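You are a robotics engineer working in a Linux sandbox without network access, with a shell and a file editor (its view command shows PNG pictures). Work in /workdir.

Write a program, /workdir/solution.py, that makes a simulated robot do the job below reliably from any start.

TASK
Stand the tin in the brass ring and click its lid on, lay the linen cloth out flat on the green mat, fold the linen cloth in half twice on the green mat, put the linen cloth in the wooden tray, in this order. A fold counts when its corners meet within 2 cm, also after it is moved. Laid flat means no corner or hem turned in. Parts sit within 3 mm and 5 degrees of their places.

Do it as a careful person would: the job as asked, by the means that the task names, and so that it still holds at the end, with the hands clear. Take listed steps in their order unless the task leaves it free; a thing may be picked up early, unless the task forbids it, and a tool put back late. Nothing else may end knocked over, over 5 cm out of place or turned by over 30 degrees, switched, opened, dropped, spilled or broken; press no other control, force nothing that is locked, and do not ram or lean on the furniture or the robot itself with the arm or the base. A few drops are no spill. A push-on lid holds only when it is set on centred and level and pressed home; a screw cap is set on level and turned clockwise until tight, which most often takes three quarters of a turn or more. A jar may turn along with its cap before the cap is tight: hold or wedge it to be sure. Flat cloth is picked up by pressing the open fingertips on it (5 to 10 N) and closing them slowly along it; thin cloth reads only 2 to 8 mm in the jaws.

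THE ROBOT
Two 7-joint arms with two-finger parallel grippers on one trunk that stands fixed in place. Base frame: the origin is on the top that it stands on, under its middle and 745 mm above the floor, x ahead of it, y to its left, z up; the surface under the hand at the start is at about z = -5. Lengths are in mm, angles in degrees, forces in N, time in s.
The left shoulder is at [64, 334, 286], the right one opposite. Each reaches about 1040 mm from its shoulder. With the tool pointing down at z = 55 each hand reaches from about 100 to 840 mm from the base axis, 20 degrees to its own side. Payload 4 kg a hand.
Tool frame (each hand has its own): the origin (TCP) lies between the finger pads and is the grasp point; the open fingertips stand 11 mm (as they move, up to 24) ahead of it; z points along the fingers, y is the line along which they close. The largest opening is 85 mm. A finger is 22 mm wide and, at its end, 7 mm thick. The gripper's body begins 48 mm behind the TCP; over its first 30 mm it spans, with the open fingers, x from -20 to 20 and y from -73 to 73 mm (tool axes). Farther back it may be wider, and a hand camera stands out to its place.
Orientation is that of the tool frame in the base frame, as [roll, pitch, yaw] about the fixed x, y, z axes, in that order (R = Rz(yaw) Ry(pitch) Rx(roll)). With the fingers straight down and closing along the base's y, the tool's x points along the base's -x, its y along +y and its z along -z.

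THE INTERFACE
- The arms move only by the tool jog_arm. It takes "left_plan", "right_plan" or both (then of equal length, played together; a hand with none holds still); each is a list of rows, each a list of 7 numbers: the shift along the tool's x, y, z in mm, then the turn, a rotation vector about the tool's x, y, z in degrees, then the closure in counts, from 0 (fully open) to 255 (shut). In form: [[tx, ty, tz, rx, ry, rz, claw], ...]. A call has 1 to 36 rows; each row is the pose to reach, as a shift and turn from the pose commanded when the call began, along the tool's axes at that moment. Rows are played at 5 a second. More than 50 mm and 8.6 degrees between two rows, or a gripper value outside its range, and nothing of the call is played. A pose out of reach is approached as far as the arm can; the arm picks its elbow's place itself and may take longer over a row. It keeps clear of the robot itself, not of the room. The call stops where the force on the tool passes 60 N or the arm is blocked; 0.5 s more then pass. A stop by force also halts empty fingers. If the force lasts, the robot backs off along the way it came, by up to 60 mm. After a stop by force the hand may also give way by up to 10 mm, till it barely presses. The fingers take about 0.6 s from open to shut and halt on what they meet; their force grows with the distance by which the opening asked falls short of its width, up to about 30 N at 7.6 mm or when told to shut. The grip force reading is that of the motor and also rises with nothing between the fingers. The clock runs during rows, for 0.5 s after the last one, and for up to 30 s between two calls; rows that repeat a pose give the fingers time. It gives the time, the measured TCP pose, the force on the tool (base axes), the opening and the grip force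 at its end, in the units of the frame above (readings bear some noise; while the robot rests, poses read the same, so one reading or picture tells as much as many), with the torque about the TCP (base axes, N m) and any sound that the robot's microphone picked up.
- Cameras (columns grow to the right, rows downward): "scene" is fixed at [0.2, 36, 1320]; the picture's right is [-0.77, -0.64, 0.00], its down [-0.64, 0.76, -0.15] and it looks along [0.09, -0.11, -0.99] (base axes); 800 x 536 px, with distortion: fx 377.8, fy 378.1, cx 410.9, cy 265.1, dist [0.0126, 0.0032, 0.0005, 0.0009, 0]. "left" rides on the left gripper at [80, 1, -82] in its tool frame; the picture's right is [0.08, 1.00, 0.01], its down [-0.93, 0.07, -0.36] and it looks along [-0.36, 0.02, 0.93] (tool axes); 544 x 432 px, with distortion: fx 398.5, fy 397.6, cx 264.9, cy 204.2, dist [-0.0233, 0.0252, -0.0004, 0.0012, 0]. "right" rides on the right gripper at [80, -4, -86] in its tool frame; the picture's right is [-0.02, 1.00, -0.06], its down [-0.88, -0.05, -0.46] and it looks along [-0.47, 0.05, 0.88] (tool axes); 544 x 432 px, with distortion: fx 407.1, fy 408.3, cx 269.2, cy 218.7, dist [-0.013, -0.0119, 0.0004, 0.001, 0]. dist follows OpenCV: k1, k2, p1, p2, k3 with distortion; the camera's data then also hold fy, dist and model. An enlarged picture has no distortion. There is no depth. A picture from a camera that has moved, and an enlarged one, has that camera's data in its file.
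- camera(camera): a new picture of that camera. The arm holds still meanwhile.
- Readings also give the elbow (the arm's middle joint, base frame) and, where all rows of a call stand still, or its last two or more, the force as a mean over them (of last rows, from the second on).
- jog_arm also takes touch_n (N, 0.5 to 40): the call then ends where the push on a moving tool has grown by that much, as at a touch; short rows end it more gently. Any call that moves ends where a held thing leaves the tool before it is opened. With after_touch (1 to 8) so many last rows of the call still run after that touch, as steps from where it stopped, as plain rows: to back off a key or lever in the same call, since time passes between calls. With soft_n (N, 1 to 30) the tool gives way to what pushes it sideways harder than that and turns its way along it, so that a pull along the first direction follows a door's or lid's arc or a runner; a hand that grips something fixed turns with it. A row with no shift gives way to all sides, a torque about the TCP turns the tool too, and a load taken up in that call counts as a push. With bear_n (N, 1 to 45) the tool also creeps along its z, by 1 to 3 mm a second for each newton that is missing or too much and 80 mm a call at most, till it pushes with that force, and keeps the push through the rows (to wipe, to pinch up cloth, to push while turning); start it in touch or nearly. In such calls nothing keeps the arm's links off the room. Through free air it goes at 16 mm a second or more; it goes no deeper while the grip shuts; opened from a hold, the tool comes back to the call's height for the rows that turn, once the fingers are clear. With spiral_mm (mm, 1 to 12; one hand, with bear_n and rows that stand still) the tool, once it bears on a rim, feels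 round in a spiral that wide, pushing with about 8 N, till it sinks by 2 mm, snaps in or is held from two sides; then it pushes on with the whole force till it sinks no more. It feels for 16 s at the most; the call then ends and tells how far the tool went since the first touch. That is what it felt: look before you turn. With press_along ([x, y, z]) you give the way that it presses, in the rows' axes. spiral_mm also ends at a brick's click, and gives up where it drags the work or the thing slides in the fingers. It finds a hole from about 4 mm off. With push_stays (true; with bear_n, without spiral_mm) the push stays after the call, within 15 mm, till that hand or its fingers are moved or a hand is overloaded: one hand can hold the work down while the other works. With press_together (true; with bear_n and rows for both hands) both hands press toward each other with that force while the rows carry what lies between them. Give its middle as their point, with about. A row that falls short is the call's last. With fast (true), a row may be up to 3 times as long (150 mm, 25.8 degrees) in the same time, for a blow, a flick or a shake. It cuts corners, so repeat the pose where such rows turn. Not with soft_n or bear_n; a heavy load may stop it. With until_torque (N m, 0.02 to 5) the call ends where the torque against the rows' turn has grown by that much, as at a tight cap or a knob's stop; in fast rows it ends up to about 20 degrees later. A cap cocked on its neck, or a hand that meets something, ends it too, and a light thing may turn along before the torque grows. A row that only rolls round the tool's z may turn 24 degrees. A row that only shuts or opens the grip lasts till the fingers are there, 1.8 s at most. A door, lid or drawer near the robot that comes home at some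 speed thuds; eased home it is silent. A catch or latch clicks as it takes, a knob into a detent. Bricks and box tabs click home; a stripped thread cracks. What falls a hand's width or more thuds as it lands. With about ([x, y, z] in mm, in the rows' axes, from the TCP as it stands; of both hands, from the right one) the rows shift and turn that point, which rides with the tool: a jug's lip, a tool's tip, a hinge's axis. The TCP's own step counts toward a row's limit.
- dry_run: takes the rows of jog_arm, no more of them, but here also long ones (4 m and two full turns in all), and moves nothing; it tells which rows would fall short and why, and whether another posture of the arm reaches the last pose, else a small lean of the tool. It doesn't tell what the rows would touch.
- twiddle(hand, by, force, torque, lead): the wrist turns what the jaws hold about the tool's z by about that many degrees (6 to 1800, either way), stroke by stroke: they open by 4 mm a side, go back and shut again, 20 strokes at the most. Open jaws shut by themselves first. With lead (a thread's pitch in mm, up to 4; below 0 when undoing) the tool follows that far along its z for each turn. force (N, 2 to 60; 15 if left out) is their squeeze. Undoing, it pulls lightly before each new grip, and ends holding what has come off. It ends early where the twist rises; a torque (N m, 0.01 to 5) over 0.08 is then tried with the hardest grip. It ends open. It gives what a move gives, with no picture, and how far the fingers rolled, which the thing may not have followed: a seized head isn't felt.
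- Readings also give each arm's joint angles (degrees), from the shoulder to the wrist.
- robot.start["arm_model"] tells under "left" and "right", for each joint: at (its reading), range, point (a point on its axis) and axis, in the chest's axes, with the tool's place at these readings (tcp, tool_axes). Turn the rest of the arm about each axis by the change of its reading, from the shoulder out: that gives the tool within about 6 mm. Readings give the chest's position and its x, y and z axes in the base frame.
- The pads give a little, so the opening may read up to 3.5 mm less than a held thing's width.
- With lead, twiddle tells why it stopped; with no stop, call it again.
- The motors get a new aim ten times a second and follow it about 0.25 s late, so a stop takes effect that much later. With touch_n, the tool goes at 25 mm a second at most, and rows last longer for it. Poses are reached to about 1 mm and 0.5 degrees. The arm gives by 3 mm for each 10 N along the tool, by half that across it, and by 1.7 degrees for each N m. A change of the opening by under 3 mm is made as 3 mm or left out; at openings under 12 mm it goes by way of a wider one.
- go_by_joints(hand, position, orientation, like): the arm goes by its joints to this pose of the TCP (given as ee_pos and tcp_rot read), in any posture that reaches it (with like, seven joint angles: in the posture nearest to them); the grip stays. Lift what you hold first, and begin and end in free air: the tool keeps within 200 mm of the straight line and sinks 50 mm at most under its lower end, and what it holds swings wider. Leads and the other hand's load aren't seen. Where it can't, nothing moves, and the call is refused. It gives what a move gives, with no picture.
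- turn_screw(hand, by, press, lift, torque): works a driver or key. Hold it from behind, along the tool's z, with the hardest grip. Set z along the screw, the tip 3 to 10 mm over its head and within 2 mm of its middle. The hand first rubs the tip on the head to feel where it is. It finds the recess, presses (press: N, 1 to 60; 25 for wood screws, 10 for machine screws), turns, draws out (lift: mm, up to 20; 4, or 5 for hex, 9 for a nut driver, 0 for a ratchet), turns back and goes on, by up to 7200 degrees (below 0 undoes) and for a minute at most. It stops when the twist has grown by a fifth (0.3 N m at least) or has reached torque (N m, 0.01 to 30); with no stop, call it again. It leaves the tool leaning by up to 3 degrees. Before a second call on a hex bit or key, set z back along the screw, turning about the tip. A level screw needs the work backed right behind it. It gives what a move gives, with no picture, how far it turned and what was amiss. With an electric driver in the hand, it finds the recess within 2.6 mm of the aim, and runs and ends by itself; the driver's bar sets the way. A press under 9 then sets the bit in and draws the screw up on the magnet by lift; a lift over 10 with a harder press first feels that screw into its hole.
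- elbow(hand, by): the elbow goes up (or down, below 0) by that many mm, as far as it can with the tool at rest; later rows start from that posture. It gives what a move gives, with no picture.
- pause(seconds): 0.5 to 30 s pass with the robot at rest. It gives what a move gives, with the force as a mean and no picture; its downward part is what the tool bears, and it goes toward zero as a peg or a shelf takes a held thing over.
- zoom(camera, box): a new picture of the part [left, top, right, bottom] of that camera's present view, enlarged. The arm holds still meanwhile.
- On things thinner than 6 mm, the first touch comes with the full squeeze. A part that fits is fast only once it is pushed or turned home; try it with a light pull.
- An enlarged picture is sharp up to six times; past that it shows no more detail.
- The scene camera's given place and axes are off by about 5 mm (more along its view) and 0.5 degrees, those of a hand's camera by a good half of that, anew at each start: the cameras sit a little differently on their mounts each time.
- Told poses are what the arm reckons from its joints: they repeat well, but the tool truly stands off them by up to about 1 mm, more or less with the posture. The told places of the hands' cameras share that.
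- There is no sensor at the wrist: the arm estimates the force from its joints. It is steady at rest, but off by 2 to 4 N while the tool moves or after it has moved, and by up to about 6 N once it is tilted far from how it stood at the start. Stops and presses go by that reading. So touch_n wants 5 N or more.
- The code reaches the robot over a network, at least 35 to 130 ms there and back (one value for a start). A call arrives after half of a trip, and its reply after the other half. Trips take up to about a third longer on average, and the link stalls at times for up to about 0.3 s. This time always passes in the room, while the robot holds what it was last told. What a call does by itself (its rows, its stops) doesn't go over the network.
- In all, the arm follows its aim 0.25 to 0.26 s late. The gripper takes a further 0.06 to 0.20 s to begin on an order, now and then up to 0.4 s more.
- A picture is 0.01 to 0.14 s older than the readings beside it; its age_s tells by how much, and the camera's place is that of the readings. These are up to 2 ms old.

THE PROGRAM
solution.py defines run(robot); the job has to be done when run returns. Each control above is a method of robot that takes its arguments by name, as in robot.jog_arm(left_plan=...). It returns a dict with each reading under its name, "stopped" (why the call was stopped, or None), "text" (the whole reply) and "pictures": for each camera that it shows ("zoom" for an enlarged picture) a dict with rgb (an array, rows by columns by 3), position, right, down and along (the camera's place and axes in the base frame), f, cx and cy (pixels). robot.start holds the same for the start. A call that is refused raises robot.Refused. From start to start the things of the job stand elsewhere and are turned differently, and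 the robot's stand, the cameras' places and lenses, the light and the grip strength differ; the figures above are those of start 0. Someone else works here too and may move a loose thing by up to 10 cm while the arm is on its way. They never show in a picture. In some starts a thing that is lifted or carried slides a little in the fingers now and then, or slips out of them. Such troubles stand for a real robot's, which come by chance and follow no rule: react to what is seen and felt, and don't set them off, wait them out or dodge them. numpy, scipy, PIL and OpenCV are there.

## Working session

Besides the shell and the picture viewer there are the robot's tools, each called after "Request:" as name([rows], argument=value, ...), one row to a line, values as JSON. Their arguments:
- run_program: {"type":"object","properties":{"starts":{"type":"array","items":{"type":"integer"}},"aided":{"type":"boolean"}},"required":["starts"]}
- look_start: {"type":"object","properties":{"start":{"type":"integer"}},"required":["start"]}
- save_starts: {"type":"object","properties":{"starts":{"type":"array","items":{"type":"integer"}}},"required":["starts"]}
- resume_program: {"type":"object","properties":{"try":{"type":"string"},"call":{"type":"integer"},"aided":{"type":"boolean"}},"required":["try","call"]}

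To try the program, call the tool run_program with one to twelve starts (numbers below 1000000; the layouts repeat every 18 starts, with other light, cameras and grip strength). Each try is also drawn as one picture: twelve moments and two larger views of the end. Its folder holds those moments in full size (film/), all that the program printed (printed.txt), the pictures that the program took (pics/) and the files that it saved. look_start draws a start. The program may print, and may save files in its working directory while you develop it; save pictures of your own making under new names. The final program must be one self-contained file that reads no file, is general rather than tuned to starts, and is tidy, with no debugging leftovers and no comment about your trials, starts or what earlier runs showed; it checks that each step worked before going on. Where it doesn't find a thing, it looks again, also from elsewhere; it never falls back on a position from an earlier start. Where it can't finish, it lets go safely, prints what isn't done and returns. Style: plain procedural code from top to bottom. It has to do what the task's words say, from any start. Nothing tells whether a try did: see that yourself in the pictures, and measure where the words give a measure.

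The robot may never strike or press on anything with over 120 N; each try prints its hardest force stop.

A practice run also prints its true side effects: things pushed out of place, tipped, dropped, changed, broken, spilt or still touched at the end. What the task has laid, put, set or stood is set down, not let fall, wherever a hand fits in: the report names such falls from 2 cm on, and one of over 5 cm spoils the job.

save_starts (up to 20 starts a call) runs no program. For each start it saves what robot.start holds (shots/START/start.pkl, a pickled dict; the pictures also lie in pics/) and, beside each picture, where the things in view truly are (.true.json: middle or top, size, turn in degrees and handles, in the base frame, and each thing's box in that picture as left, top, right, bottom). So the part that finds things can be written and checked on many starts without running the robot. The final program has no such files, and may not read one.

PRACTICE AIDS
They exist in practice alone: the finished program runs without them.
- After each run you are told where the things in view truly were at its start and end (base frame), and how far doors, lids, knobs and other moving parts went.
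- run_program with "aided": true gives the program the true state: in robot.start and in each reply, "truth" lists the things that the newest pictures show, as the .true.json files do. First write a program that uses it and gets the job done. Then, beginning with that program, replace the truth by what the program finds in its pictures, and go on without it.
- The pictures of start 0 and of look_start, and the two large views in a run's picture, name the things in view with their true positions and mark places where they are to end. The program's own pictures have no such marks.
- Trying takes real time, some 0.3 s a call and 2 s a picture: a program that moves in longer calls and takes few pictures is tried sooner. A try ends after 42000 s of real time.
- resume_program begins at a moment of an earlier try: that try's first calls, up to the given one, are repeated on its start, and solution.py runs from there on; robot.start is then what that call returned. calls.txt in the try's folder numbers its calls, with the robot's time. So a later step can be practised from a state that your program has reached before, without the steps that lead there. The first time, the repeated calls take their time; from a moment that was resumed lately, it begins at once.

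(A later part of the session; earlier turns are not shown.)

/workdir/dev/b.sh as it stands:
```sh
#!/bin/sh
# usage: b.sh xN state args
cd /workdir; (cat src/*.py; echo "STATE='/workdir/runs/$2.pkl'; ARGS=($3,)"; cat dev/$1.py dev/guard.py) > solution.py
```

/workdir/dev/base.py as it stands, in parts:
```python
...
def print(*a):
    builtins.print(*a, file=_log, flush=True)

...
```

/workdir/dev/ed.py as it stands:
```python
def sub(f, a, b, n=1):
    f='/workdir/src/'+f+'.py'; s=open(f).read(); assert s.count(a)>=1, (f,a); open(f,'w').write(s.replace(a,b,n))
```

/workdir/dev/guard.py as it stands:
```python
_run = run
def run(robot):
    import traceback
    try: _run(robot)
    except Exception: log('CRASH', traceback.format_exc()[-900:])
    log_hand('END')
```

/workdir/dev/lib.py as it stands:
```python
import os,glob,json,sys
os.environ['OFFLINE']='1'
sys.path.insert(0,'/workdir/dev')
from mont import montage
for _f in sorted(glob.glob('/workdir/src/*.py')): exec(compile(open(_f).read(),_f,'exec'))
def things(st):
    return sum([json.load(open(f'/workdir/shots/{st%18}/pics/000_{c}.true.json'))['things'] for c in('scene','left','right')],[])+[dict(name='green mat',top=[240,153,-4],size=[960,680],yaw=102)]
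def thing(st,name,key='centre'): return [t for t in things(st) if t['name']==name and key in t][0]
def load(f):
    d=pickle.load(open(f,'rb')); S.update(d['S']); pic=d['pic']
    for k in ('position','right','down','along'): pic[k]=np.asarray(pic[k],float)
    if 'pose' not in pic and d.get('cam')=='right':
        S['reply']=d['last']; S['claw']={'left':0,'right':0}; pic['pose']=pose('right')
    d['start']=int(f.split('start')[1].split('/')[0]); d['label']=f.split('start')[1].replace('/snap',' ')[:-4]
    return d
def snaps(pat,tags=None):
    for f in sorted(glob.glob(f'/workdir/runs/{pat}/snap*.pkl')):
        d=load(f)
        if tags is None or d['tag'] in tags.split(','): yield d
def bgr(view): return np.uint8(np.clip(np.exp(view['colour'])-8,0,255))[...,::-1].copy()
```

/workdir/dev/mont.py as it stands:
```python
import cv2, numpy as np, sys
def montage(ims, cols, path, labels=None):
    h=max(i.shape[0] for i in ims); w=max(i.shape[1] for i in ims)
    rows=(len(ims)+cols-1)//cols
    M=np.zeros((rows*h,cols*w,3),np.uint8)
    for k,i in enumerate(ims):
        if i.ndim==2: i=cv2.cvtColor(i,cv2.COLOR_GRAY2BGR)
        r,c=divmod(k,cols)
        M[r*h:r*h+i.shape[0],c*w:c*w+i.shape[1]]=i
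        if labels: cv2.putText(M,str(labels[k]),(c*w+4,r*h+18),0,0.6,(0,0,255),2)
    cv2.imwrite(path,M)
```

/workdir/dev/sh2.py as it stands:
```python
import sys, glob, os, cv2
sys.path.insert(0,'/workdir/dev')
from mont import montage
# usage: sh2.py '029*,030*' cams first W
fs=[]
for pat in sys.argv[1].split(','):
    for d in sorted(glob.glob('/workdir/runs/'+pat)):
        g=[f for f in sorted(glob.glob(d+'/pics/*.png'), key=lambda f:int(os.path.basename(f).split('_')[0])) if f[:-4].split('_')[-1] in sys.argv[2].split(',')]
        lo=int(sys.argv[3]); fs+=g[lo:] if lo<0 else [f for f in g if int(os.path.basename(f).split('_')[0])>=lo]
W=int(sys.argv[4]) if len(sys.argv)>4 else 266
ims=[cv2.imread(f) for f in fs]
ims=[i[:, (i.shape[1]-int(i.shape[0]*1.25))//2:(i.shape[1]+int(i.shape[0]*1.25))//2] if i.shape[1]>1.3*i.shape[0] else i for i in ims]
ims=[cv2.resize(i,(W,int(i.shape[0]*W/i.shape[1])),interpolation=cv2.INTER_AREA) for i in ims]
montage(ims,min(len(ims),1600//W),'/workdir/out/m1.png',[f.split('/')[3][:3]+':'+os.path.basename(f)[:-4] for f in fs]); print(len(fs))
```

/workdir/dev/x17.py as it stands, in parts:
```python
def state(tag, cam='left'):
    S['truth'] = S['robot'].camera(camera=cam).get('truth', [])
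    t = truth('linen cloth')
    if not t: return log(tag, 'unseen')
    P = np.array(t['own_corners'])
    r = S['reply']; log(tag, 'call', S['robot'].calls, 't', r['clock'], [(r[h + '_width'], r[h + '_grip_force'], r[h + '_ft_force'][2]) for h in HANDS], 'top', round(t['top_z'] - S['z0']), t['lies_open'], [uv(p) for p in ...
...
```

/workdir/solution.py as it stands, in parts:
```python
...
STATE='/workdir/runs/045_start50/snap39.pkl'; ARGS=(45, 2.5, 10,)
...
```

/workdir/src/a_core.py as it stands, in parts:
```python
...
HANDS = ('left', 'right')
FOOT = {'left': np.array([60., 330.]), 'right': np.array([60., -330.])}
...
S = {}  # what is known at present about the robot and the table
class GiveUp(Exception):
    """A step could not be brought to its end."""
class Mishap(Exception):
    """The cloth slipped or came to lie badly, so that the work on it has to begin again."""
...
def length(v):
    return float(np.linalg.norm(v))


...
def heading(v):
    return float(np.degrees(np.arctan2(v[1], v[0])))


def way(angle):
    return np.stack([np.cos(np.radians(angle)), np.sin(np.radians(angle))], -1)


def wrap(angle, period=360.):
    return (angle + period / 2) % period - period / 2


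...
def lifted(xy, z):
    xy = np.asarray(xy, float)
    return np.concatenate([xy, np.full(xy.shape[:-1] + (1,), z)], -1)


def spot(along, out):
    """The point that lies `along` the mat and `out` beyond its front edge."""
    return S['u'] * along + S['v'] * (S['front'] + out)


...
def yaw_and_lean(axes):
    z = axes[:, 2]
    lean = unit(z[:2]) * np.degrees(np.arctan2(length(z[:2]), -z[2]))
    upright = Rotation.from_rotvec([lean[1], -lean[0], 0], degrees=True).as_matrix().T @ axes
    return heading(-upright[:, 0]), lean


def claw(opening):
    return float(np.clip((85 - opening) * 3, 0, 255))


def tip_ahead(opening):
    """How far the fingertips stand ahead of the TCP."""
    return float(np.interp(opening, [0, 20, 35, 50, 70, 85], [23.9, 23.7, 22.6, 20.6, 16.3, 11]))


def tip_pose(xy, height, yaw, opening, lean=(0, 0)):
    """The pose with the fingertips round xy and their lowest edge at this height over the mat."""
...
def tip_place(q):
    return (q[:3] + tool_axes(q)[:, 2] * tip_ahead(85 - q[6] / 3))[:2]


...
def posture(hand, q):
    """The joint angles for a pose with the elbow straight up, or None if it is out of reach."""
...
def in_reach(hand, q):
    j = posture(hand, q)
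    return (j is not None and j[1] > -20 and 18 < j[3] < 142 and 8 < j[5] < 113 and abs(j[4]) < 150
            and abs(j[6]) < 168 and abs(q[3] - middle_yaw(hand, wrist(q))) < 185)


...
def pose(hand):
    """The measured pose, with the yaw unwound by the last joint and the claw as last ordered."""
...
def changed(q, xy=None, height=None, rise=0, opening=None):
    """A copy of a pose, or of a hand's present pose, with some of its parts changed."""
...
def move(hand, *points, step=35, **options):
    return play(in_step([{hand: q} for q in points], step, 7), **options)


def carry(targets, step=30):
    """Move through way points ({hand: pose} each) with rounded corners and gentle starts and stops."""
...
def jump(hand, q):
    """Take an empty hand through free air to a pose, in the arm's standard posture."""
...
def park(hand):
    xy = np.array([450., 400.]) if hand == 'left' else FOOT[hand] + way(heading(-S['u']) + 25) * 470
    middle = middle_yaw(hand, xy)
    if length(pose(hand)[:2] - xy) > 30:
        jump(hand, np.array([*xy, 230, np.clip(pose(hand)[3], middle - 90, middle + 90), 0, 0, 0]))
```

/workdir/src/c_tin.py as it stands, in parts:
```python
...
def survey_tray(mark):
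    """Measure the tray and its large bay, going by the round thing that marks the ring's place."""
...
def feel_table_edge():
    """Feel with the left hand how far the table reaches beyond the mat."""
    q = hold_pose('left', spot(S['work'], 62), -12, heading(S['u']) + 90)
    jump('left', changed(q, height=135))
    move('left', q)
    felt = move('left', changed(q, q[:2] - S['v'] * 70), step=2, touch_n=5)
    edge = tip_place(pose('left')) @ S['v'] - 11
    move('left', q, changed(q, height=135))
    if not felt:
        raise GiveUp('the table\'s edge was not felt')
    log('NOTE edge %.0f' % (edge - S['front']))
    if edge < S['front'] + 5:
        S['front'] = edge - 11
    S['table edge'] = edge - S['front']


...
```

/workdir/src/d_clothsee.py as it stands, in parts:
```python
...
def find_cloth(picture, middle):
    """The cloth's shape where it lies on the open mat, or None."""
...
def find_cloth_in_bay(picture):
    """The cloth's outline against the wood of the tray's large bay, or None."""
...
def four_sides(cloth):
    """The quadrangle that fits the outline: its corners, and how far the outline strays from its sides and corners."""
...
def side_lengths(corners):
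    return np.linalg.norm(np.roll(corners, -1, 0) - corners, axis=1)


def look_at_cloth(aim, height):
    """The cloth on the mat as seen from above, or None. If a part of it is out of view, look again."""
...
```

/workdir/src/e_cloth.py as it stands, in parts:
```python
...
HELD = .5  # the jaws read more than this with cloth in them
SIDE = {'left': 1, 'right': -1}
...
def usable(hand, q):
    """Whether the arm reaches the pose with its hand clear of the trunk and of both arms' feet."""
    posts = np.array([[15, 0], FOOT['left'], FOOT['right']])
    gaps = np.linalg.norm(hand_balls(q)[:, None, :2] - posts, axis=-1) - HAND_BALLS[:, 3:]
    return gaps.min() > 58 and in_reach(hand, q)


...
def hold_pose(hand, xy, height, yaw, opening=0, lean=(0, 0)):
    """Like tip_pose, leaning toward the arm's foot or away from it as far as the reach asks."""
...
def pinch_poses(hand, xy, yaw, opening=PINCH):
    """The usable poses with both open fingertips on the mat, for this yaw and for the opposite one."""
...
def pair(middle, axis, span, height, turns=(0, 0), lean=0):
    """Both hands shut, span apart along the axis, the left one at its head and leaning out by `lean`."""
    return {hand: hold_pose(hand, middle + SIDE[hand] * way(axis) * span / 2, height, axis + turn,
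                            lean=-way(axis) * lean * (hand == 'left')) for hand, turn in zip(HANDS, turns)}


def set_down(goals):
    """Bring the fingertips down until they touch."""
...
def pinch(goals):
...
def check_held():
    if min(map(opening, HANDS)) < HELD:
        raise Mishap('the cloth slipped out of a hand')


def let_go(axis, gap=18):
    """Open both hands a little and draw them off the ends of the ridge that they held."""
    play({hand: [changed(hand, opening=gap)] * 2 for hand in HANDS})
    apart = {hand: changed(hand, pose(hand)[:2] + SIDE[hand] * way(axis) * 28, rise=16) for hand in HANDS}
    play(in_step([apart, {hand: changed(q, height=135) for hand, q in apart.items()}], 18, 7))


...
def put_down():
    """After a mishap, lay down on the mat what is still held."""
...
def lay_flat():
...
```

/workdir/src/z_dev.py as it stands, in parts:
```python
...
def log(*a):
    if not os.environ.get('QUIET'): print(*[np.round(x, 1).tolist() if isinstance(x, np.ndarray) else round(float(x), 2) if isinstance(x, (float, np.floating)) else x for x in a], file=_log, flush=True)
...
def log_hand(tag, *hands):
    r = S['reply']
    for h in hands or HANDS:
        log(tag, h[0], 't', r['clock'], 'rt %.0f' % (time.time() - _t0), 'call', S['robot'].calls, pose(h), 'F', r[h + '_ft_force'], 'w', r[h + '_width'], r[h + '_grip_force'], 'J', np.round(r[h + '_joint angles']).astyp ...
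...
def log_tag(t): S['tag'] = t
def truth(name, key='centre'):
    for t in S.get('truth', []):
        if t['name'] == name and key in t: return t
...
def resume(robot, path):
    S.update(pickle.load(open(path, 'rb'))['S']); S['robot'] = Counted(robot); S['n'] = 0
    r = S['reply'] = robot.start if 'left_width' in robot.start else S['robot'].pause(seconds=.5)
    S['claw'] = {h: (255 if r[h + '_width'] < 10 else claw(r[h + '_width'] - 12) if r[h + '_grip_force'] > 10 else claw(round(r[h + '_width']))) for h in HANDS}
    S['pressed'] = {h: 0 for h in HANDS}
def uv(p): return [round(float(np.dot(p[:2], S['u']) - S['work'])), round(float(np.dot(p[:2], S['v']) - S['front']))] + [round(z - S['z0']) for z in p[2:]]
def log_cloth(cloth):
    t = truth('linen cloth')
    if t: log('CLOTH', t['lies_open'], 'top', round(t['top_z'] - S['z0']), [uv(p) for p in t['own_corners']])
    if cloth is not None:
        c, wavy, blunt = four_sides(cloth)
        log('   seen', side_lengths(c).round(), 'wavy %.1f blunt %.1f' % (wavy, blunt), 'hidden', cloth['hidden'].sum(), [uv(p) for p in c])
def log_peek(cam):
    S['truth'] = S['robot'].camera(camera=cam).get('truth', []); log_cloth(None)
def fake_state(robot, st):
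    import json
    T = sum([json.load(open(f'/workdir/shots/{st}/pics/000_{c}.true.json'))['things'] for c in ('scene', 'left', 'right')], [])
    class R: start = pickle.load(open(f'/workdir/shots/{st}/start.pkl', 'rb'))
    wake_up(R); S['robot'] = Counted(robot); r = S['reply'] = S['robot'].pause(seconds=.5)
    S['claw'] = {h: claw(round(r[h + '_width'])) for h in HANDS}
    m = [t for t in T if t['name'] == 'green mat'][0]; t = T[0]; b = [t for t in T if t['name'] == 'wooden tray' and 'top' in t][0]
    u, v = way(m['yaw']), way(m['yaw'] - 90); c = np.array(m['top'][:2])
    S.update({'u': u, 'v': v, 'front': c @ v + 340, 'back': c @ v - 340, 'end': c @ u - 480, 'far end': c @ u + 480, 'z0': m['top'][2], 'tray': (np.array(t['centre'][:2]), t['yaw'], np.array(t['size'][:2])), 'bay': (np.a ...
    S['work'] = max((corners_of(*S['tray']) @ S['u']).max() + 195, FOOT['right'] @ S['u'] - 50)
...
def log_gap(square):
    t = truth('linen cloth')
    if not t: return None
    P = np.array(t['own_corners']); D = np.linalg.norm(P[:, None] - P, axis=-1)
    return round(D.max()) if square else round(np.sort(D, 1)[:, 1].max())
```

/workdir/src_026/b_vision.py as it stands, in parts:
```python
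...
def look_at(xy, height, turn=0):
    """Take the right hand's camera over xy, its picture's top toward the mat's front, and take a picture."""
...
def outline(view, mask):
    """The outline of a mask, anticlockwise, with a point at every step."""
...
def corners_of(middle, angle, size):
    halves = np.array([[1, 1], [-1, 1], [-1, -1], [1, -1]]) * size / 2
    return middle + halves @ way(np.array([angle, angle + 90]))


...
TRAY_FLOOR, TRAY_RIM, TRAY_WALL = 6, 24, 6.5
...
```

```bash
cd /workdir; cp -r src src_045; cat > src/f_fold.py <<'E'
# ---------------------------------------------------------------- folding the cloth and putting it away

OVERHANG = 26  # how far an end of the cloth has to reach over the table's edge to be taken by its faces
FLAP = 22  # how much of it is then in the jaws
EDGE_TILT = 60


def finger_pose(xy, height, yaw, opening, tilt, splay):
    """The pose with the front fingertip at xy. Tilt points the fingers to the rear, splay points them to the tray."""
    q = np.array([0, 0, 0, yaw, 0, 0, claw(opening)], float)
    pads = Rotation.from_euler('ZX', [yaw, tilt], degrees=True)
    axes = (pads * Rotation.from_euler('Y', splay, degrees=True)).as_matrix() @ np.diag([-1., 1., -1.])
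    turned, q[4:6] = yaw_and_lean(axes)
    q[3] += wrap(turned - yaw)
    q[:3] = (lifted(xy, S['z0'] + height) + pads.apply([0, opening / 2, 11 * np.sin(np.radians(splay))])
             - axes[:, 2] * tip_ahead(opening))
    return q


def least_splay(*places):
    """The least splay with which the left hand reaches these places (xy, height, tilt)."""
    for splay in range(66):
        joints = [posture('left', finger_pose(xy, height, heading(S['u']), 0, tilt, splay)) for xy, height, tilt in places]
        if all(j is not None and j[3] > (36 if splay < 45 else 24) for j in joints):
            return splay
    raise GiveUp('a place for the cloth is out of the left hand\'s reach')


def lead(splay, *points, step=18):
    """Carry the cloth in the left hand through way points (xy, height, turn from the mat's direction, tilt)."""
    carry([{'left': finger_pose(xy, height, heading(S['u']) + turn, 0, tilt, splay)}
           for xy, height, turn, tilt in points], step)
    check_held(['left'])


def ends_of(corners):
    """The rear and the front corners, the left one first in each pair."""
    order = corners[np.argsort(corners @ S['v'])]
    return [two[np.argsort(-two @ S['u'])] for two in (order[:2], order[2:])]


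def folded_ends(cloth, square):
    """The ends of the folded cloth. Layers that do not cover each other show in the size of its outline."""
    if cloth is None:
        raise Mishap('the folded cloth was not found')
    corners, wavy, blunt = four_sides(cloth)
    rear, front = ends_of(corners)
    sizes = side_lengths(corners) if square else np.array([length(left - right) for left, right in (rear, front)])
    excess = sizes - S['side'] / 2
    log('NOTE', 'excess', excess.round(), 'wavy %.0f blunt %.0f' % (wavy, blunt), 'gap', log_gap(square))
    if excess.min() < -29 or excess.max() > (34 if square else 31) or wavy > 30 or blunt > 32:
        raise Mishap('the folded cloth\'s corners do not meet')
    return rear, front


def fold_once(corners):
    """Lift the cloth by the middles of two opposite hems and lay it across the mat, one end over the table's edge."""
    middles = (corners + np.roll(corners, -1, 0)) / 2
    left, right = middles[np.argmax(middles @ S['u']) - np.array([0, 2])]
    middle, axis, span = (left + right) / 2, heading(left - right), length(left - right) - 26
    axis, across, turns = heading(S['u']) + wrap(axis - heading(S['u'])), heading(S['u']) - 90, (0, 180)
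    goals = {hand: q for hand, turn in zip(HANDS, turns)
             for q in pinch_poses(hand, middle + SIDE[hand] * way(axis) * span / 2, axis) if abs(q[3] - axis - turn) < 1}
    if len(goals) < 2:
        raise Mishap('the middles of the hems are out of reach')
    pinch(goals)
    half = S['side'] / 2
    rest = spot(S['work'] - 94, S['table edge'] + OVERHANG - half + 2)
    air = rest + S['u'] * 215 + S['v'] * 25

    def at(xy, angle, height):
        return pair(xy, angle, span - 2, height, turns)

    carry([at(middle, axis, 30), at(middle, axis, half + 15)], 25)
    check_held()
    carry([at(middle + (air - middle) * t, axis + (across - axis) * t, half + 15) for t in np.linspace(0, 1, 9)], 25)
    carry([at(rest + (air - rest) * t, across, height) for t, height in ((.86, half - 25), (.23, 25), (.12, 8), (0, 6))], 18)
    check_held()
    log_hand('laid')
    let_go(across)
    log('FOLD1')
    return folded_ends(look_at_cloth(rest + S['u'] * 65 - S['v'] * 25, 480), square=False)


def edge_splay(along, *places):
    return least_splay((spot(along, S['table edge'] + 50), 0, EDGE_TILT), *places)


def take_at_edge(along, splay):
    """Take all layers of the overhanging end, with the left hand's front finger coming up from below."""
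    def at(out, height, opening):
        return finger_pose(spot(along, S['table edge'] + out), height, heading(S['u']), opening, EDGE_TILT, splay)

    out = OVERHANG - FLAP
    park('right')
    jump('left', at(50, 110, 70))
    if move('left', at(50, -32, 70), at(20, -32, 70), at(out, -32, 70), at(out, -16, 70), at(out, 0, 70), step=25):
        raise Mishap('the way to the table\'s edge was blocked')
    log_hand('under', 'left'); log_peek('left')
    play({'left': [at(out, 0, w) for w in (62, 54, 46, 38, 30, 22, 13, 0, 0)]})
    log_hand('taken', 'left'); log_peek('left')
    check_held(['left'])


def fold_again(along):
    """Take the overhanging end, draw the cloth in over the edge the other way round and lay end on end."""
    half, edge = S['side'] / 2, S['table edge']
    rear, splay = FLAP - 2 * half - 14, edge_splay(along)
    take_at_edge(along, splay)
    lead(splay, *[(spot(along, out), height, 0, tilt) for out, height, tilt in (
        (edge + 10, 30, EDGE_TILT - 10), (edge + 30, 2 * half, 0), (edge + 60, 2 * half, 0))], step=25)
    log_hand('hung', 'left'); log_peek('scene')
    lead(splay, *[(spot(along, out), height, 0, tilt) for out, height, tilt in (
        (edge + 60, 50, 0), (-100, 40, 0), (rear, 30, 0))], step=25)
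    log_hand('drawn', 'left'); log_peek('left')
    lead(splay, (spot(along, rear + .85 * half), .8 * half, 0, 0))
    cloth = find_cloth(look_at(spot(along - 130, -40), 380), spot(along, -100))
    end, turn = spot(along, -14), 0
    t = truth('linen cloth'); P = np.array(t['own_corners']); P = P[np.argsort(P[:, 2])[:2], :2]; end = P.mean(0) - S['u'] * (half / 2 - 3); log_cloth(None)  # dev
    park('right')
    ahead = way(heading(S['v']) + turn)
    goal = end - ahead * (FLAP + 2)
    lead(splay, (goal - ahead * .7 * half, .8 * half, turn, 20), (goal - ahead * 12, 35, turn, EDGE_TILT), (goal, 14, turn, EDGE_TILT))
    log_hand('over', 'left'); log_peek('left')
    play({'left': [finger_pose(goal + ahead * out, height, heading(S['u']) + turn, w, EDGE_TILT, splay) for out, height, w in (
        (0, 14, 13), (0, 14, 22), (0, 14, 22), (5, 14, 22), (15, 14, 22), (27, 14, 22), (40, 16, 22), (50, 40, 22), (50, 80, 22))]})
    log('FOLD2', splay)
    return folded_ends(look_at_cloth(end - ahead * half / 2, 380), square=True)


def push_to_edge(rear, front):
    """Push the folded cloth by its last crease until its hems reach over the table's edge."""
    crease, yaw = rear.mean(0), heading(S['u']) + 90
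    goal = spot(crease @ S['u'], S['table edge'] + OVERHANG - length(front.mean(0) - crease) + 5) - S['v'] * 11
    lean = hold_pose('right', goal, 0, yaw, 85)[4:6]
    set_down({'right': tip_pose(crease - S['v'] * 27, 0, yaw, 85, lean)})
    end = changed('right', pose('right')[:2] + goal - tip_place(pose('right')), rise=2.5)
    move('right', changed('right', rise=2.5), end, step=5)
    log_hand('pushed', 'right'); log_peek('right')
    move('right', changed(end, end[:2] - S['v'] * 12, rise=2), changed(end, end[:2] - S['v'] * 15, rise=50), step=15)
    return folded_ends(look_at_cloth(goal + S['v'] * 70, 380), square=False)


def put_in_tray(along):
    """Take the folded cloth by its hems and draw it in over the tray's rear rim."""
    half, square, aside = S['side'] / 2, heading(S['u']), 20
    bay, angle, size = S['bay']
    turn = wrap(angle - square)
    ahead, line = way(square + turn - 90), bay + way(square + turn) * aside
    rim, rest = line - ahead * (size[1] / 2 + TRAY_WALL), line + ahead * (half / 2 - FLAP)
    splay = edge_splay(along + aside, (rim - ahead * 22, half + 15, 0), (rest, 45, 0))
    log('splay', splay)
    take_at_edge(along + aside, splay)
    lead(splay, (spot(along + aside, S['table edge']), 30, 0, EDGE_TILT - 10), (spot(along + aside, -70), half + 15, 0, 0))
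    log_hand('hung', 'left'); log_peek('scene')
    lead(splay, (spot(along + aside - 60, (rim - ahead * 22) @ S['v'] - S['front']), half + 25, turn, 0),
         (rim - ahead * 22, half + 25, turn, 0))
    lead(splay, (rim - ahead * 22, half - FLAP + 12, turn, 0), (rim + ahead * 15, half - FLAP, turn, 0),
         (rest - ahead * 30, 45, turn, 0), (rest, 25, turn, 0), (rest, TRAY_FLOOR + 7, turn, 0), step=16)
    log_hand('in tray', 'left'); log_peek('left')
    play({'left': [finger_pose(rest + ahead * w, TRAY_FLOOR + up, square + turn, w, 0, splay)
                   for up, w in ((7, 13), (7, 22), (7, 22), (12, 22), (40, 22), (80, 22))]})
    move('left', changed('left', pose('left')[:2] + S['u'] * 100, rise=60))
    park('left')
    log('TRAY'); log_tag('bay')
    cloth = find_cloth_in_bay(look_at(bay, 360))
    log_cloth(cloth)
    folded_ends(cloth, square=True)
    if cloth['hidden'].mean() > .2:
        raise Mishap('the cloth lies on the tray\'s rim')


def fold_flat(corners):
    front = fold_once(corners)[1]
    front = push_to_edge(*fold_again(front.mean(0) @ S['u']))[1]
    survey_tray('lid on the tin')
    put_in_tray(front.mean(0) @ S['u'])


def fold_and_put_away():
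    for _ in range(1):
        try:
            return fold_flat(lay_flat())
        except Mishap as mishap:
            log('MISHAP', mishap)
            put_down()
    raise GiveUp('the cloth could not be folded and put away neatly')


E
cd dev; python3 - <<'E'
from ed import sub
sub('e_cloth','''def check_held():
    if min(map(opening, HANDS)) < HELD:''','''def check_held(hands=HANDS):
    if min(map(opening, hands)) < HELD:''')
E
cat > geo3.py <<'E'
import os; os.environ['QUIET']='1'
import lib
from lib import *
# play the folds on a kinematic stand-in and report rows that are not usable
def setup(st):
    m=thing(st,'green mat','top'); t=thing(st,'wooden tray'); b=thing(st,'wooden tray','top')
    u,v=way(m['yaw']),way(m['yaw']-90); c=np.array(m['top'][:2])
    S.update({'u': u, 'v': v, 'front': c @ v + 340, 'back': c @ v - 340, 'end': c @ u - 480, 'far end': c @ u + 480, 'z0': m['top'][2], 'tray': (np.array(t['centre'][:2]), t['yaw'], np.array(t['size'][:2])), 'bay': (np.array(b['top'][:2]), b['yaw'], np.array(b['size'])), 'side':335,'table edge':11.4,'pressed':{h:0 for h in HANDS},'claw':{h:0 for h in HANDS}})
    S['work'] = max((corners_of(*S['tray']) @ S['u']).max() + 195, FOOT['right'] @ S['u'] - 50)
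P={}; bad={}; stage=['']; J=[]
def note(h,q):
    P[h]=q; S['claw'][h]=q[6]
    if h=='left' and stage[0]!='f1' and posture(h,q) is not None: J.append(posture(h,q))
    if not usable(h,q):
        j=posture(h,q); bad.setdefault((stage[0],h[0]),[]).append((uv(lifted(tip_place(q),q[2]-24)), None if j is None else ('post' if in_reach(h,q) else j[[3,4,5,6]].round().astype(int).tolist())))
def play(paths,**k):
    for h,p in paths.items():
        for q in p: note(h,q)
lib.play=play; lib.pose=lambda h:P[h].copy(); lib.opening=lambda h:2; lib.jump=note; lib.log_hand=lib.log_peek=lib.log_cloth=lib.park=lib.look_at=lib.look_at_cloth=lib.find_cloth=lambda *a,**k:None; lib.folded_ends=lambda *a,**k:None; lib.find_cloth_in_bay=lambda *a:{'hidden':np.zeros(3)}
lib.truth=lambda *a:{'own_corners':[lifted(spot(S['work']+55,-14),0)]*4}
_ls=lib.least_splay; sp=[]
lib.least_splay=lambda *a:(sp.append(_ls(*a)),sp[-1])[1]
for st in range(18):
    setup(st); bad.clear(); sp.clear(); J.clear()
    stage[0]='f1'; fold_once(corners_of(spot(S['work'],-172),heading(S['u']),np.array([335,335])))
    a=S['work']-110; E=lambda o:np.array([spot(a+170,o),spot(a,o)])
    stage[0]='f2'; fold_again(a+85); n=len(J)
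    stage[0]='pu'; push_to_edge(E(-182),E(-14))
    stage[0]='tr'; put_in_tray(a+85)
    print(st,'splays',sp,{k:(len(v),v[len(v)//2]) for k,v in bad.items()})
    if len(sys.argv)>1:
        for part in (J[:n],J[n:]): print('    ',[j[[3,4,5,6]].round().astype(int).tolist() for j in part[::max(len(part)//7,1)]])
E
python3 geo3.py 1
```

```text
0 splays [0, 32] {}
     [[60, -44, 99, 48], [63, -45, 89, 56], [72, -18, 79, 26], [75, 0, 72, 15], [91, 0, 45, -9], [82, 0, 54, -22], [89, -37, 62, 36], [67, -47, 87, 56]]
     [[102, -68, 73, 79], [103, -76, 67, 95], [126, -91, 31, 101], [115, 34, 20, -51], [71, 23, 41, -42], [40, 16, 51, -30], [63, 11, 25, -18]]
1 splays [0, 21] {('f1', 'r'): (1, ([-94, -310, 22], [143, 0, 9, 19]))}
     [[61, -42, 100, 50], [63, -43, 90, 58], [75, -18, 79, 30], [79, 0, 70, 18], [96, 0, 42, -7], [88, 0, 50, -21], [92, -37, 61, 40], [68, -44, 87, 58]]
     [[89, -54, 81, 68], [93, -60, 72, 80], [112, -60, 45, 77], [113, 4, 30, -8], [82, 11, 45, -29], [39, 7, 65, -19], [59, 2, 43, -6], [58, -1, 45, 2]]
2 splays [3, 25] {}
     [[49, -45, 104, 45], [52, -45, 93, 53], [67, -19, 80, 30], [72, -1, 71, 20], [92, 0, 41, -4], [86, 1, 49, -18], [85, -37, 63, 39], [58, -46, 91, 54]]
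     [[83, -58, 82, 65], [86, -62, 73, 78], [107, -63, 46, 79], [110, -1, 26, 2], [80, 5, 40, -11], [41, 2, 57, -5], [47, -6, 44, 12], [50, -8, 47, 18]]
3 splays [0, 18] {('f1', 'l'): (2, ([154, -172, -13], [137, 0, 8, -18]))}
     [[68, -40, 98, 54], [71, -42, 87, 62], [82, -18, 77, 32], [85, 0, 68, 19], [103, 0, 38, -8], [95, 0, 47, -22], [99, -38, 59, 43], [75, -43, 85, 62]]
     [[91, -50, 83, 69], [95, -55, 73, 81], [115, -55, 47, 75], [114, 4, 34, -10], [81, 10, 50, -31], [36, 7, 70, -22], [60, 4, 46, -10], [61, 1, 47, -3]]
4 splays [12, 45] {('tr', 'l'): (8, ([-11, -89, 184], [123, -169, 10, 171]))}
     [[49, -52, 96, 43], [52, -53, 87, 52], [67, -24, 71, 30], [71, -4, 62, 20], [90, 2, 33, -6], [83, 6, 41, -22], [86, -39, 52, 35], [62, -56, 82, 55]]
     [[98, -82, 70, 83], [99, -90, 69, 99], [122, -116, 39, 126], [118, 134, 9, -141], [78, 39, 19, -49], [36, 16, 35, -22], [48, -5, 17, 6], [76, -20, 11, 23]]
5 splays [5, 45] {('f1', 'r'): (1, ([-94, -310, 23], [143, 1, 14, 38])), ('pu', 'r'): (13, ([-25, -209, -17], [138, 0, 5, 15])), ('tr', 'l'): (7, ([-5, -70, 183], [125, 172, 11, -174]))}
     [[48, -50, 99, 41], [51, -51, 89, 49], [62, -20, 78, 24], [65, -1, 72, 14], [81, 1, 46, -10], [71, 2, 55, -22], [79, -39, 61, 33], [56, -52, 87, 50]]
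     [[106, -87, 69, 88], [106, -97, 68, 105], [127, -127, 39, 132], [117, 112, 13, -125], [74, 44, 25, -59], [29, 21, 41, -29], [50, 14, 15, -17]]
6 splays [0, 36] {('tr', 'l'): (9, ([-8, -80, 185], [132, 30, 2, -31]))}
     [[65, -42, 98, 51], [67, -44, 87, 59], [78, -18, 77, 29], [81, 0, 69, 16], [97, 0, 41, -9], [88, 0, 50, -23], [94, -38, 60, 40], [71, -45, 85, 59]]
     [[108, -70, 72, 86], [109, -78, 67, 103], [134, -105, 35, 120], [125, 57, 10, -69], [85, 23, 26, -34], [40, 10, 44, -16], [52, -4, 26, 6], [71, -10, 24, 15]]
7 splays [0, 27] {('f1', 'r'): (2, ([-94, -310, 40], [143, 0, 18, 25]))}
     [[55, -45, 101, 46], [58, -45, 91, 54], [68, -18, 81, 26], [72, 0, 74, 15], [89, 0, 47, -8], [80, 0, 55, -21], [86, -36, 64, 35], [63, -46, 89, 54]]
     [[94, -62, 77, 71], [96, -69, 69, 85], [115, -73, 42, 86], [113, 10, 23, -17], [78, 17, 42, -36], [37, 11, 59, -24], [60, 6, 35, -12], [67, 2, 35, -5]]
8 splays [14, 41] {('f1', 'r'): (2, ([-94, -310, 41], [142, 1, 23, 34])), ('pu', 'r'): (18, ([-25, -209, -21], [142, 0, 1, 10])), ('tr', 'l'): (10, ([-11, -90, 185], [117, -92, 1, 93]))}
     [[48, -54, 95, 43], [52, -55, 86, 52], [67, -25, 70, 31], [71, -5, 60, 21], [90, 2, 31, -6], [83, 7, 39, -22], [86, -41, 50, 36], [61, -57, 81, 55]]
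     [[91, -77, 72, 75], [93, -85, 68, 91], [112, -97, 44, 107], [115, 68, 3, -70], [81, 38, 25, -54], [36, 19, 44, -29], [56, 14, 20, -19], [57, 3, 21, -4]]
9 splays [26, 40] {('f1', 'l'): (4, ([-94, 53, 93], [10, 0, 95, 109])), ('f1', 'r'): (2, ([-94, -310, 40], [142, 0, 16, 29])), ('tr', 'l'): (5, ([-30, -153, 188], [109, -9, 6, 10]))}
     [[49, -59, 90, 46], [54, -61, 82, 57], [73, -35, 60, 45], [77, -17, 46, 37], [102, -10, 10, 13], [99, 18, 17, -27], [94, -56, 42, 57], [64, -64, 78, 61]]
     [[75, -71, 77, 65], [79, -76, 72, 79], [101, -82, 47, 94], [111, -41, 7, 46], [82, 25, 22, -35], [37, 11, 43, -17], [50, -1, 24, 1], [48, -8, 28, 12]]
10 splays [0, 32] {('f1', 'r'): (2, ([-94, -310, 42], [143, 1, 30, 18])), ('f2', 'l'): (3, ([-25, -327, 30], 'post')), ('pu', 'r'): (26, ([-25, -209, -18], [147, 180, 2, 176]))}
     [[48, -45, 104, 43], [51, -45, 94, 51], [63, -18, 84, 26], [67, 0, 76, 16], [85, 0, 49, -7], [77, 0, 57, -19], [81, -35, 66, 34], [57, -46, 92, 51]]
     [[95, -67, 75, 73], [97, -74, 69, 88], [116, -82, 42, 96], [116, 16, 16, -22], [81, 25, 36, -45], [35, 14, 56, -28], [60, 11, 30, -18], [62, 5, 30, -8]]
11 splays [13, 38] {('f1', 'r'): (2, ([-94, -310, 40], [142, 0, 14, 34])), ('tr', 'l'): (9, ([-8, -80, 185], [116, -32, 5, 35]))}
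     [[49, -53, 96, 44], [52, -54, 87, 53], [68, -24, 70, 32], [72, -5, 60, 21], [91, 2, 31, -6], [85, 6, 39, -22], [87, -40, 51, 37], [62, -56, 82, 56]]
     [[89, -73, 73, 73], [91, -80, 69, 88], [111, -91, 43, 102], [114, 18, 6, -20], [81, 30, 27, -45], [37, 15, 46, -25], [55, 9, 24, -12], [56, 0, 25, 0]]
12 splays [3, 37] {('f1', 'r'): (7, ([17, -269, 80], [143, -4, 29, 12])), ('pu', 'r'): (23, ([-25, -209, -21], [144, 180, 1, -167])), ('tr', 'l'): (7, ([-5, -70, 184], [117, 23, 6, -26]))}
     [[48, -49, 99, 40], [51, -50, 90, 48], [61, -19, 80, 22], [64, -1, 74, 12], [78, 1, 49, -11], [68, 1, 58, -22], [78, -38, 63, 31], [55, -51, 88, 49]]
     [[99, -78, 70, 79], [100, -87, 67, 95], [118, -101, 41, 107], [113, 38, 10, -45], [79, 25, 28, -38], [41, 13, 43, -21], [56, 2, 24, -3], [62, -5, 24, 7]]
13 splays [10, 35] {('f1', 'r'): (1, ([-94, -310, 24], [143, 2, 22, 29])), ('pu', 'r'): (20, ([-25, -209, -21], [143, 0, 1, 6]))}
     [[48, -51, 98, 43], [52, -52, 89, 52], [66, -23, 74, 29], [70, -3, 65, 20], [89, 1, 36, -6], [82, 4, 44, -21], [85, -38, 55, 35], [60, -54, 85, 54]]
     [[88, -70, 75, 70], [91, -77, 69, 85], [110, -84, 43, 95], [112, 4, 12, -6], [80, 17, 29, -26], [41, 8, 46, -14], [52, -4, 29, 6], [57, -9, 31, 14]]
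14 splays [8, 47] {('f1', 'r'): (1, ([-94, -310, 23], [143, 1, 13, 37])), ('pu', 'r'): (7, ([-25, -209, -19], [136, 0, 7, 15])), ('tr', 'l'): (9, ([-6, -73, 183], [126, -179, 14, 179]))}
     [[48, -51, 98, 41], [51, -52, 88, 50], [63, -22, 76, 26], [67, -2, 68, 16], [84, 2, 41, -9], [75, 4, 49, -22], [81, -37, 56, 30], [58, -54, 85, 52]]
     [[104, -88, 69, 89], [104, -97, 69, 105], [126, -128, 41, 134], [119, 132, 14, -143], [78, 50, 19, -62], [28, 18, 39, -25], [45, 4, 16, -5], [69, -9, 10, 11]]
15 splays [0, 31] {}
     [[52, -44, 103, 46], [55, -44, 93, 53], [67, -18, 82, 28], [72, 0, 74, 17], [90, 0, 45, -6], [82, 0, 53, -19], [85, -36, 64, 37], [60, -45, 91, 54]]
     [[95, -64, 76, 74], [98, -71, 69, 89], [118, -80, 43, 96], [118, 11, 15, -15], [87, 21, 32, -38], [37, 11, 55, -21], [56, 5, 33, -10], [58, -1, 29, 2]]Traceback (most recent call last):
  File "/workdir/dev/geo3.py", line 29, in <module>
    stage[0]='tr'; put_in_tray(a+85)
                   ~~~~~~~~~~~^^^^^^
  File "/workdir/src/f_fold.py", line 151, in put_in_tray
    splay = edge_splay(along + aside, (rim - ahead * 22, half + 15, 0), (rest, 45, 0))
  File "/workdir/src/f_fold.py", line 86, in edge_splay
    return least_splay((spot(along, S['table edge'] + 50), 0, EDGE_TILT), *places)
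  File "/workdir/dev/geo3.py", line 22, in <lambda>
    lib.least_splay=lambda *a:(sp.append(_ls(*a)),sp[-1])[1]
                                         ~~~^^^^
  File "/workdir/src/f_fold.py", line 26, in least_splay
    raise GiveUp('a place for the cloth is out of the left hand\'s reach')
lib.GiveUp: a place for the cloth is out of the left hand's reach
```

```bash
cd /workdir; cat > dev/x18.py <<'E'
def run(robot):
    resume(robot, STATE)
    c = four_sides(find_cloth(pickle.load(open(STATE, 'rb'))['pic'], spot(S['work'], -175)))[0]; S['side'] = side_lengths(c).mean()
    fold_flat(c)
E
sed -i 's/^def log_peek(cam):/def log_peek(cam):\n    if cam == "scene": return log_zoom(tip_place(pose("left")), 200, 150)/' src/z_dev.py
sh dev/b.sh x18 045_start50/snap35 "0"
```

```text
(no output)
```

Request:
resume_program(try="046_start50", call=217, aided=true)

```text
start 50: the program ran to its end; ended at 639 s after 51 calls; force stops 0; side effects: none; picture: runs/047_start50/film.png
truly, at the start (base frame, mm): wooden tray middle [628.0, -475.0, 7.0], turned 128.0 degrees; wax tin middle [609.0, -502.0, 17.0], turned 128.0 degrees; tin lid middle [561.0, -424.0, 7.0], turned 128.0 degrees; linen cloth middle [424.0, -641.0, 14.0], its own corners [[449.0, -617.0, -5.0], [435.0, -523.0, 13.0], [332.0, -717.0, -5.0], [484.0, -691.0, -5.0]], 27% lying open; green mat top [120.0, -165.0, -6.0], turned 129.0 degrees; wooden tray top [603.0, -443.0, 1.0], turned 128.0 degrees; letter i block middle [538.0, -673.0, 5.0], turned 84.0 degrees; wooden reglet middle [556.0, -779.0, 4.0], turned 129.0 degrees; spring quoin middle [439.0, -847.0, 11.0], turned -180.0 degrees; metal furniture bar middle [533.0, -862.0, 5.0], turned 114.0 degrees; star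 block middle [679.0, -723.0, 7.0], turned 141.0 degrees; letter b block middle [673.0, -828.0, 6.0], turned 89.0 degrees
truly, at the end (base frame, mm): wooden tray middle [629.0, -475.0, 7.0], turned 128.0 degrees; linen cloth middle [453.0, -122.0, -1.0], its own corners [[448.0, 0.0, -6.0], [485.0, -43.0, -5.0], [510.0, -94.0, 0.0], [480.0, -30.0, -2.0]], 26% lying open; green mat top [120.0, -165.0, -6.0], turned 129.0 degrees
```

```bash
cd /workdir; cut -c1-230 runs/047_start50/log.txt; python3 dev/sh2.py '047*' left,right,zoom -12 400
```

```text
down l t 539.8 rt 766 call 7 [226.8, -58.2, 18.0, 129.5, 0.1, -0.2, 129.0] F [-1.4, 0.4, 0.0] w 41.6 0.1 J [66, 41, 0, 112, 1, 28, -17]
down r t 539.8 rt 766 call 7 [425.8, -297.5, 18.1, 309.8, 0.0, 0.0, 129.0] F [-0.9, -1.3, 0.8] w 42.0 0.8 J [4, 37, -2, 122, 3, 21, 122]
pinch l t 552.2 rt 800 call 8 [227.0, -58.6, 19.7, 129.5, 0.3, -0.4, 255.0] F [0.2, 0.7, 3.8] w 2.3 5.9 J [66, 40, 0, 112, 1, 28, -17]
pinch r t 552.2 rt 800 call 8 [426.8, -297.6, 19.8, 309.7, 0.2, -0.1, 255.0] F [-1.1, -1.2, 5.2] w 2.1 9.7 J [4, 37, -1, 122, 3, 21, 122]
laid l t 565.2 rt 839 call 11 [548.6, -121.9, 24.5, 38.3, -0.0, -0.3, 255.0] F [-1.0, 1.9, 0.2] w 2.3 6.2 J [38, 65, -12, 50, 12, 65, 93]
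laid r t 565.2 rt 839 call 11 [310.2, -314.7, 25.1, 218.8, -2.9, -0.0, 255.0] F [0.7, -0.1, 0.7] w 2.3 10.1 J [-2, 32, -7, 140, 18, 12, 17]
FOLD1
  snap 1 cloth call 18 t 577.2
CLOTH 0.48 top 13 [[53, -296, 2], [55, -298, 8], [55, 29, -14], [52, 27, -19]]
   seen [294.0, 168.0, 291.0, 166.0] wavy 2.9 blunt 2.3 hidden 172 [[59, -4], [59, -298], [-109, -295], [-108, -4]]
NOTE excess [-2.0, -3.0] wavy 3 blunt 2 gap 7
under l t 587.3 rt 858 call 22 [496.9, -72.6, 33.6, 133.5, -40.0, -45.1, 45.0] F [2.1, 0.0, -1.5] w 70.3 0.0 J [17, 76, -3, 55, -51, 86, 50]
CLOTH 0.48 top 15 [[53, -296, 2], [55, -298, 8], [52, 29, -7], [47, 31, -13]]
taken l t 589.8 rt 865 call 24 [514.1, -57.5, 9.5, 133.1, -41.0, -45.0, 255.0] F [-1.1, -1.5, 3.2] w 2.3 38.1 J [16, 81, -2, 47, -50, 89, 49]
CLOTH 0.49 top 14 [[53, -296, 2], [55, -298, 8], [53, 31, -2], [46, 34, -6]]
hung l t 594.7 rt 883 call 26 [539.5, -37.1, 358.3, 129.0, 5.4, -5.8, 255.0] F [1.2, -0.9, -0.9] w 2.1 37.6 J [45, 37, 21, 47, -15, 91, 21]
CLOTH 0.08 top 360 [[39, 80, 19], [34, 73, 22], [-9, 12, 339], [17, 21, 343]]
drawn l t 602.0 rt 912 call 29 [228.7, -284.5, 48.7, 128.6, 5.2, -6.0, 255.0] F [1.4, -0.7, 0.8] w 2.1 37.6 J [88, 55, 23, 71, -20, 50, -11]
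CLOTH 0.44 top 50 [[51, -17, 1], [-5, -22, 1], [-8, -354, 6], [37, -348, 14]]
  snap 2 cloth call 33 t 607.7
CLOTH 0.28 top 156 [[51, -17, 1], [-5, -22, 1], [-40, -212, 129], [-1, -226, 129]]
over l t 614.5 rt 961 call 35 [492.3, -118.6, 20.7, 133.4, -40.2, -44.7, 255.0] F [-1.0, 1.4, -2.8] w 2.1 37.8 J [20, 79, -5, 49, -51, 84, 45]
CLOTH 0.26 top 39 [[51, -17, 1], [-5, -22, 1], [-63, -48, 13], [2, -16, 4]]
FOLD2 8
  snap 3 cloth call 42 t 625.5
CLOTH 0.26 top 30 [[51, -17, 1], [-5, -22, 1], [-59, -41, 6], [7, -17, 5]]
   seen [163.0, 168.0, 167.0, 198.0] wavy 8.2 blunt 9.3 hidden 0 [[52, -6], [58, -169], [-108, -194], [-145, -31]]
NOTE excess [-7.0, -1.0, -2.0, 29.0] wavy 8 blunt 9 gap 113
pushed r t 635.0 rt 991 call 46 [385.3, -165.9, 8.1, 218.9, -0.2, -0.0, 0.0] F [0.0, -2.2, 0.3] w 85.3 0.0 J [27, 39, 0, 122, 0, 19, 13]
CLOTH 0.26 top 30 [[65, 18, 0], [8, 20, 1], [-48, 8, 6], [21, 24, 4]]
  snap 4 cloth call 51 t 639.3
CLOTH 0.26 top 27 [[65, 18, 0], [8, 20, 1], [-48, 8, 6], [21, 24, 4]]
   seen [126.0, 167.0, 134.0, 200.0] wavy 5.7 blunt 3.7 hidden 201 [[66, -4], [55, -129], [-112, -136], [-134, -4]]
NOTE excess [-2.0, 31.0] wavy 6 blunt 4 gap 57
CRASH Traceback (most recent call last):
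  File "solution.py", line 1601, in run
    try: _run(robot)
         ~~~~^^^^^^^
  File "solution.py", line 1597, in run
    fold_flat(c)
    ~~~~~~~~~^^^
  File "solution.py", line 1486, in fold_flat
    front = push_to_edge(*fold_again(front.mean(0) @ S['u']))[1]
            ~~~~~~~~~~~~^^^^^^^^^^^^^^^^^^^^^^^^^^^^^^^^^^^^^
  File "solution.py", line 1452, in push_to_edge
    return folded_ends(look_at_cloth(goal + S['v'] * 70, 380), square=False)
  File "solution.py", line 1363, in folded_ends
    raise Mishap('the folded cloth\'s corners do not meet')
<run_path>.Mishap: the folded cloth's corners do not meet

END l t 639.3 rt 998 call 51 [450.0, 400.1, 229.7, 133.1, 0.1, -0.0, 0.0] F [1.4, 1.9, -0.3] w 85.3 0.1 J [-9, 16, 2, 102, -1, 61, 58]
END r t 639.3 rt 998 call 51 [388.1, -154.9, 274.7, 218.7, 9.2, 11.3, 0.0] F [-0.7, -1.6, 0.2] w 85.3 0.1 J [20, 2, -2, 112, -9, 53, 21]
11
```

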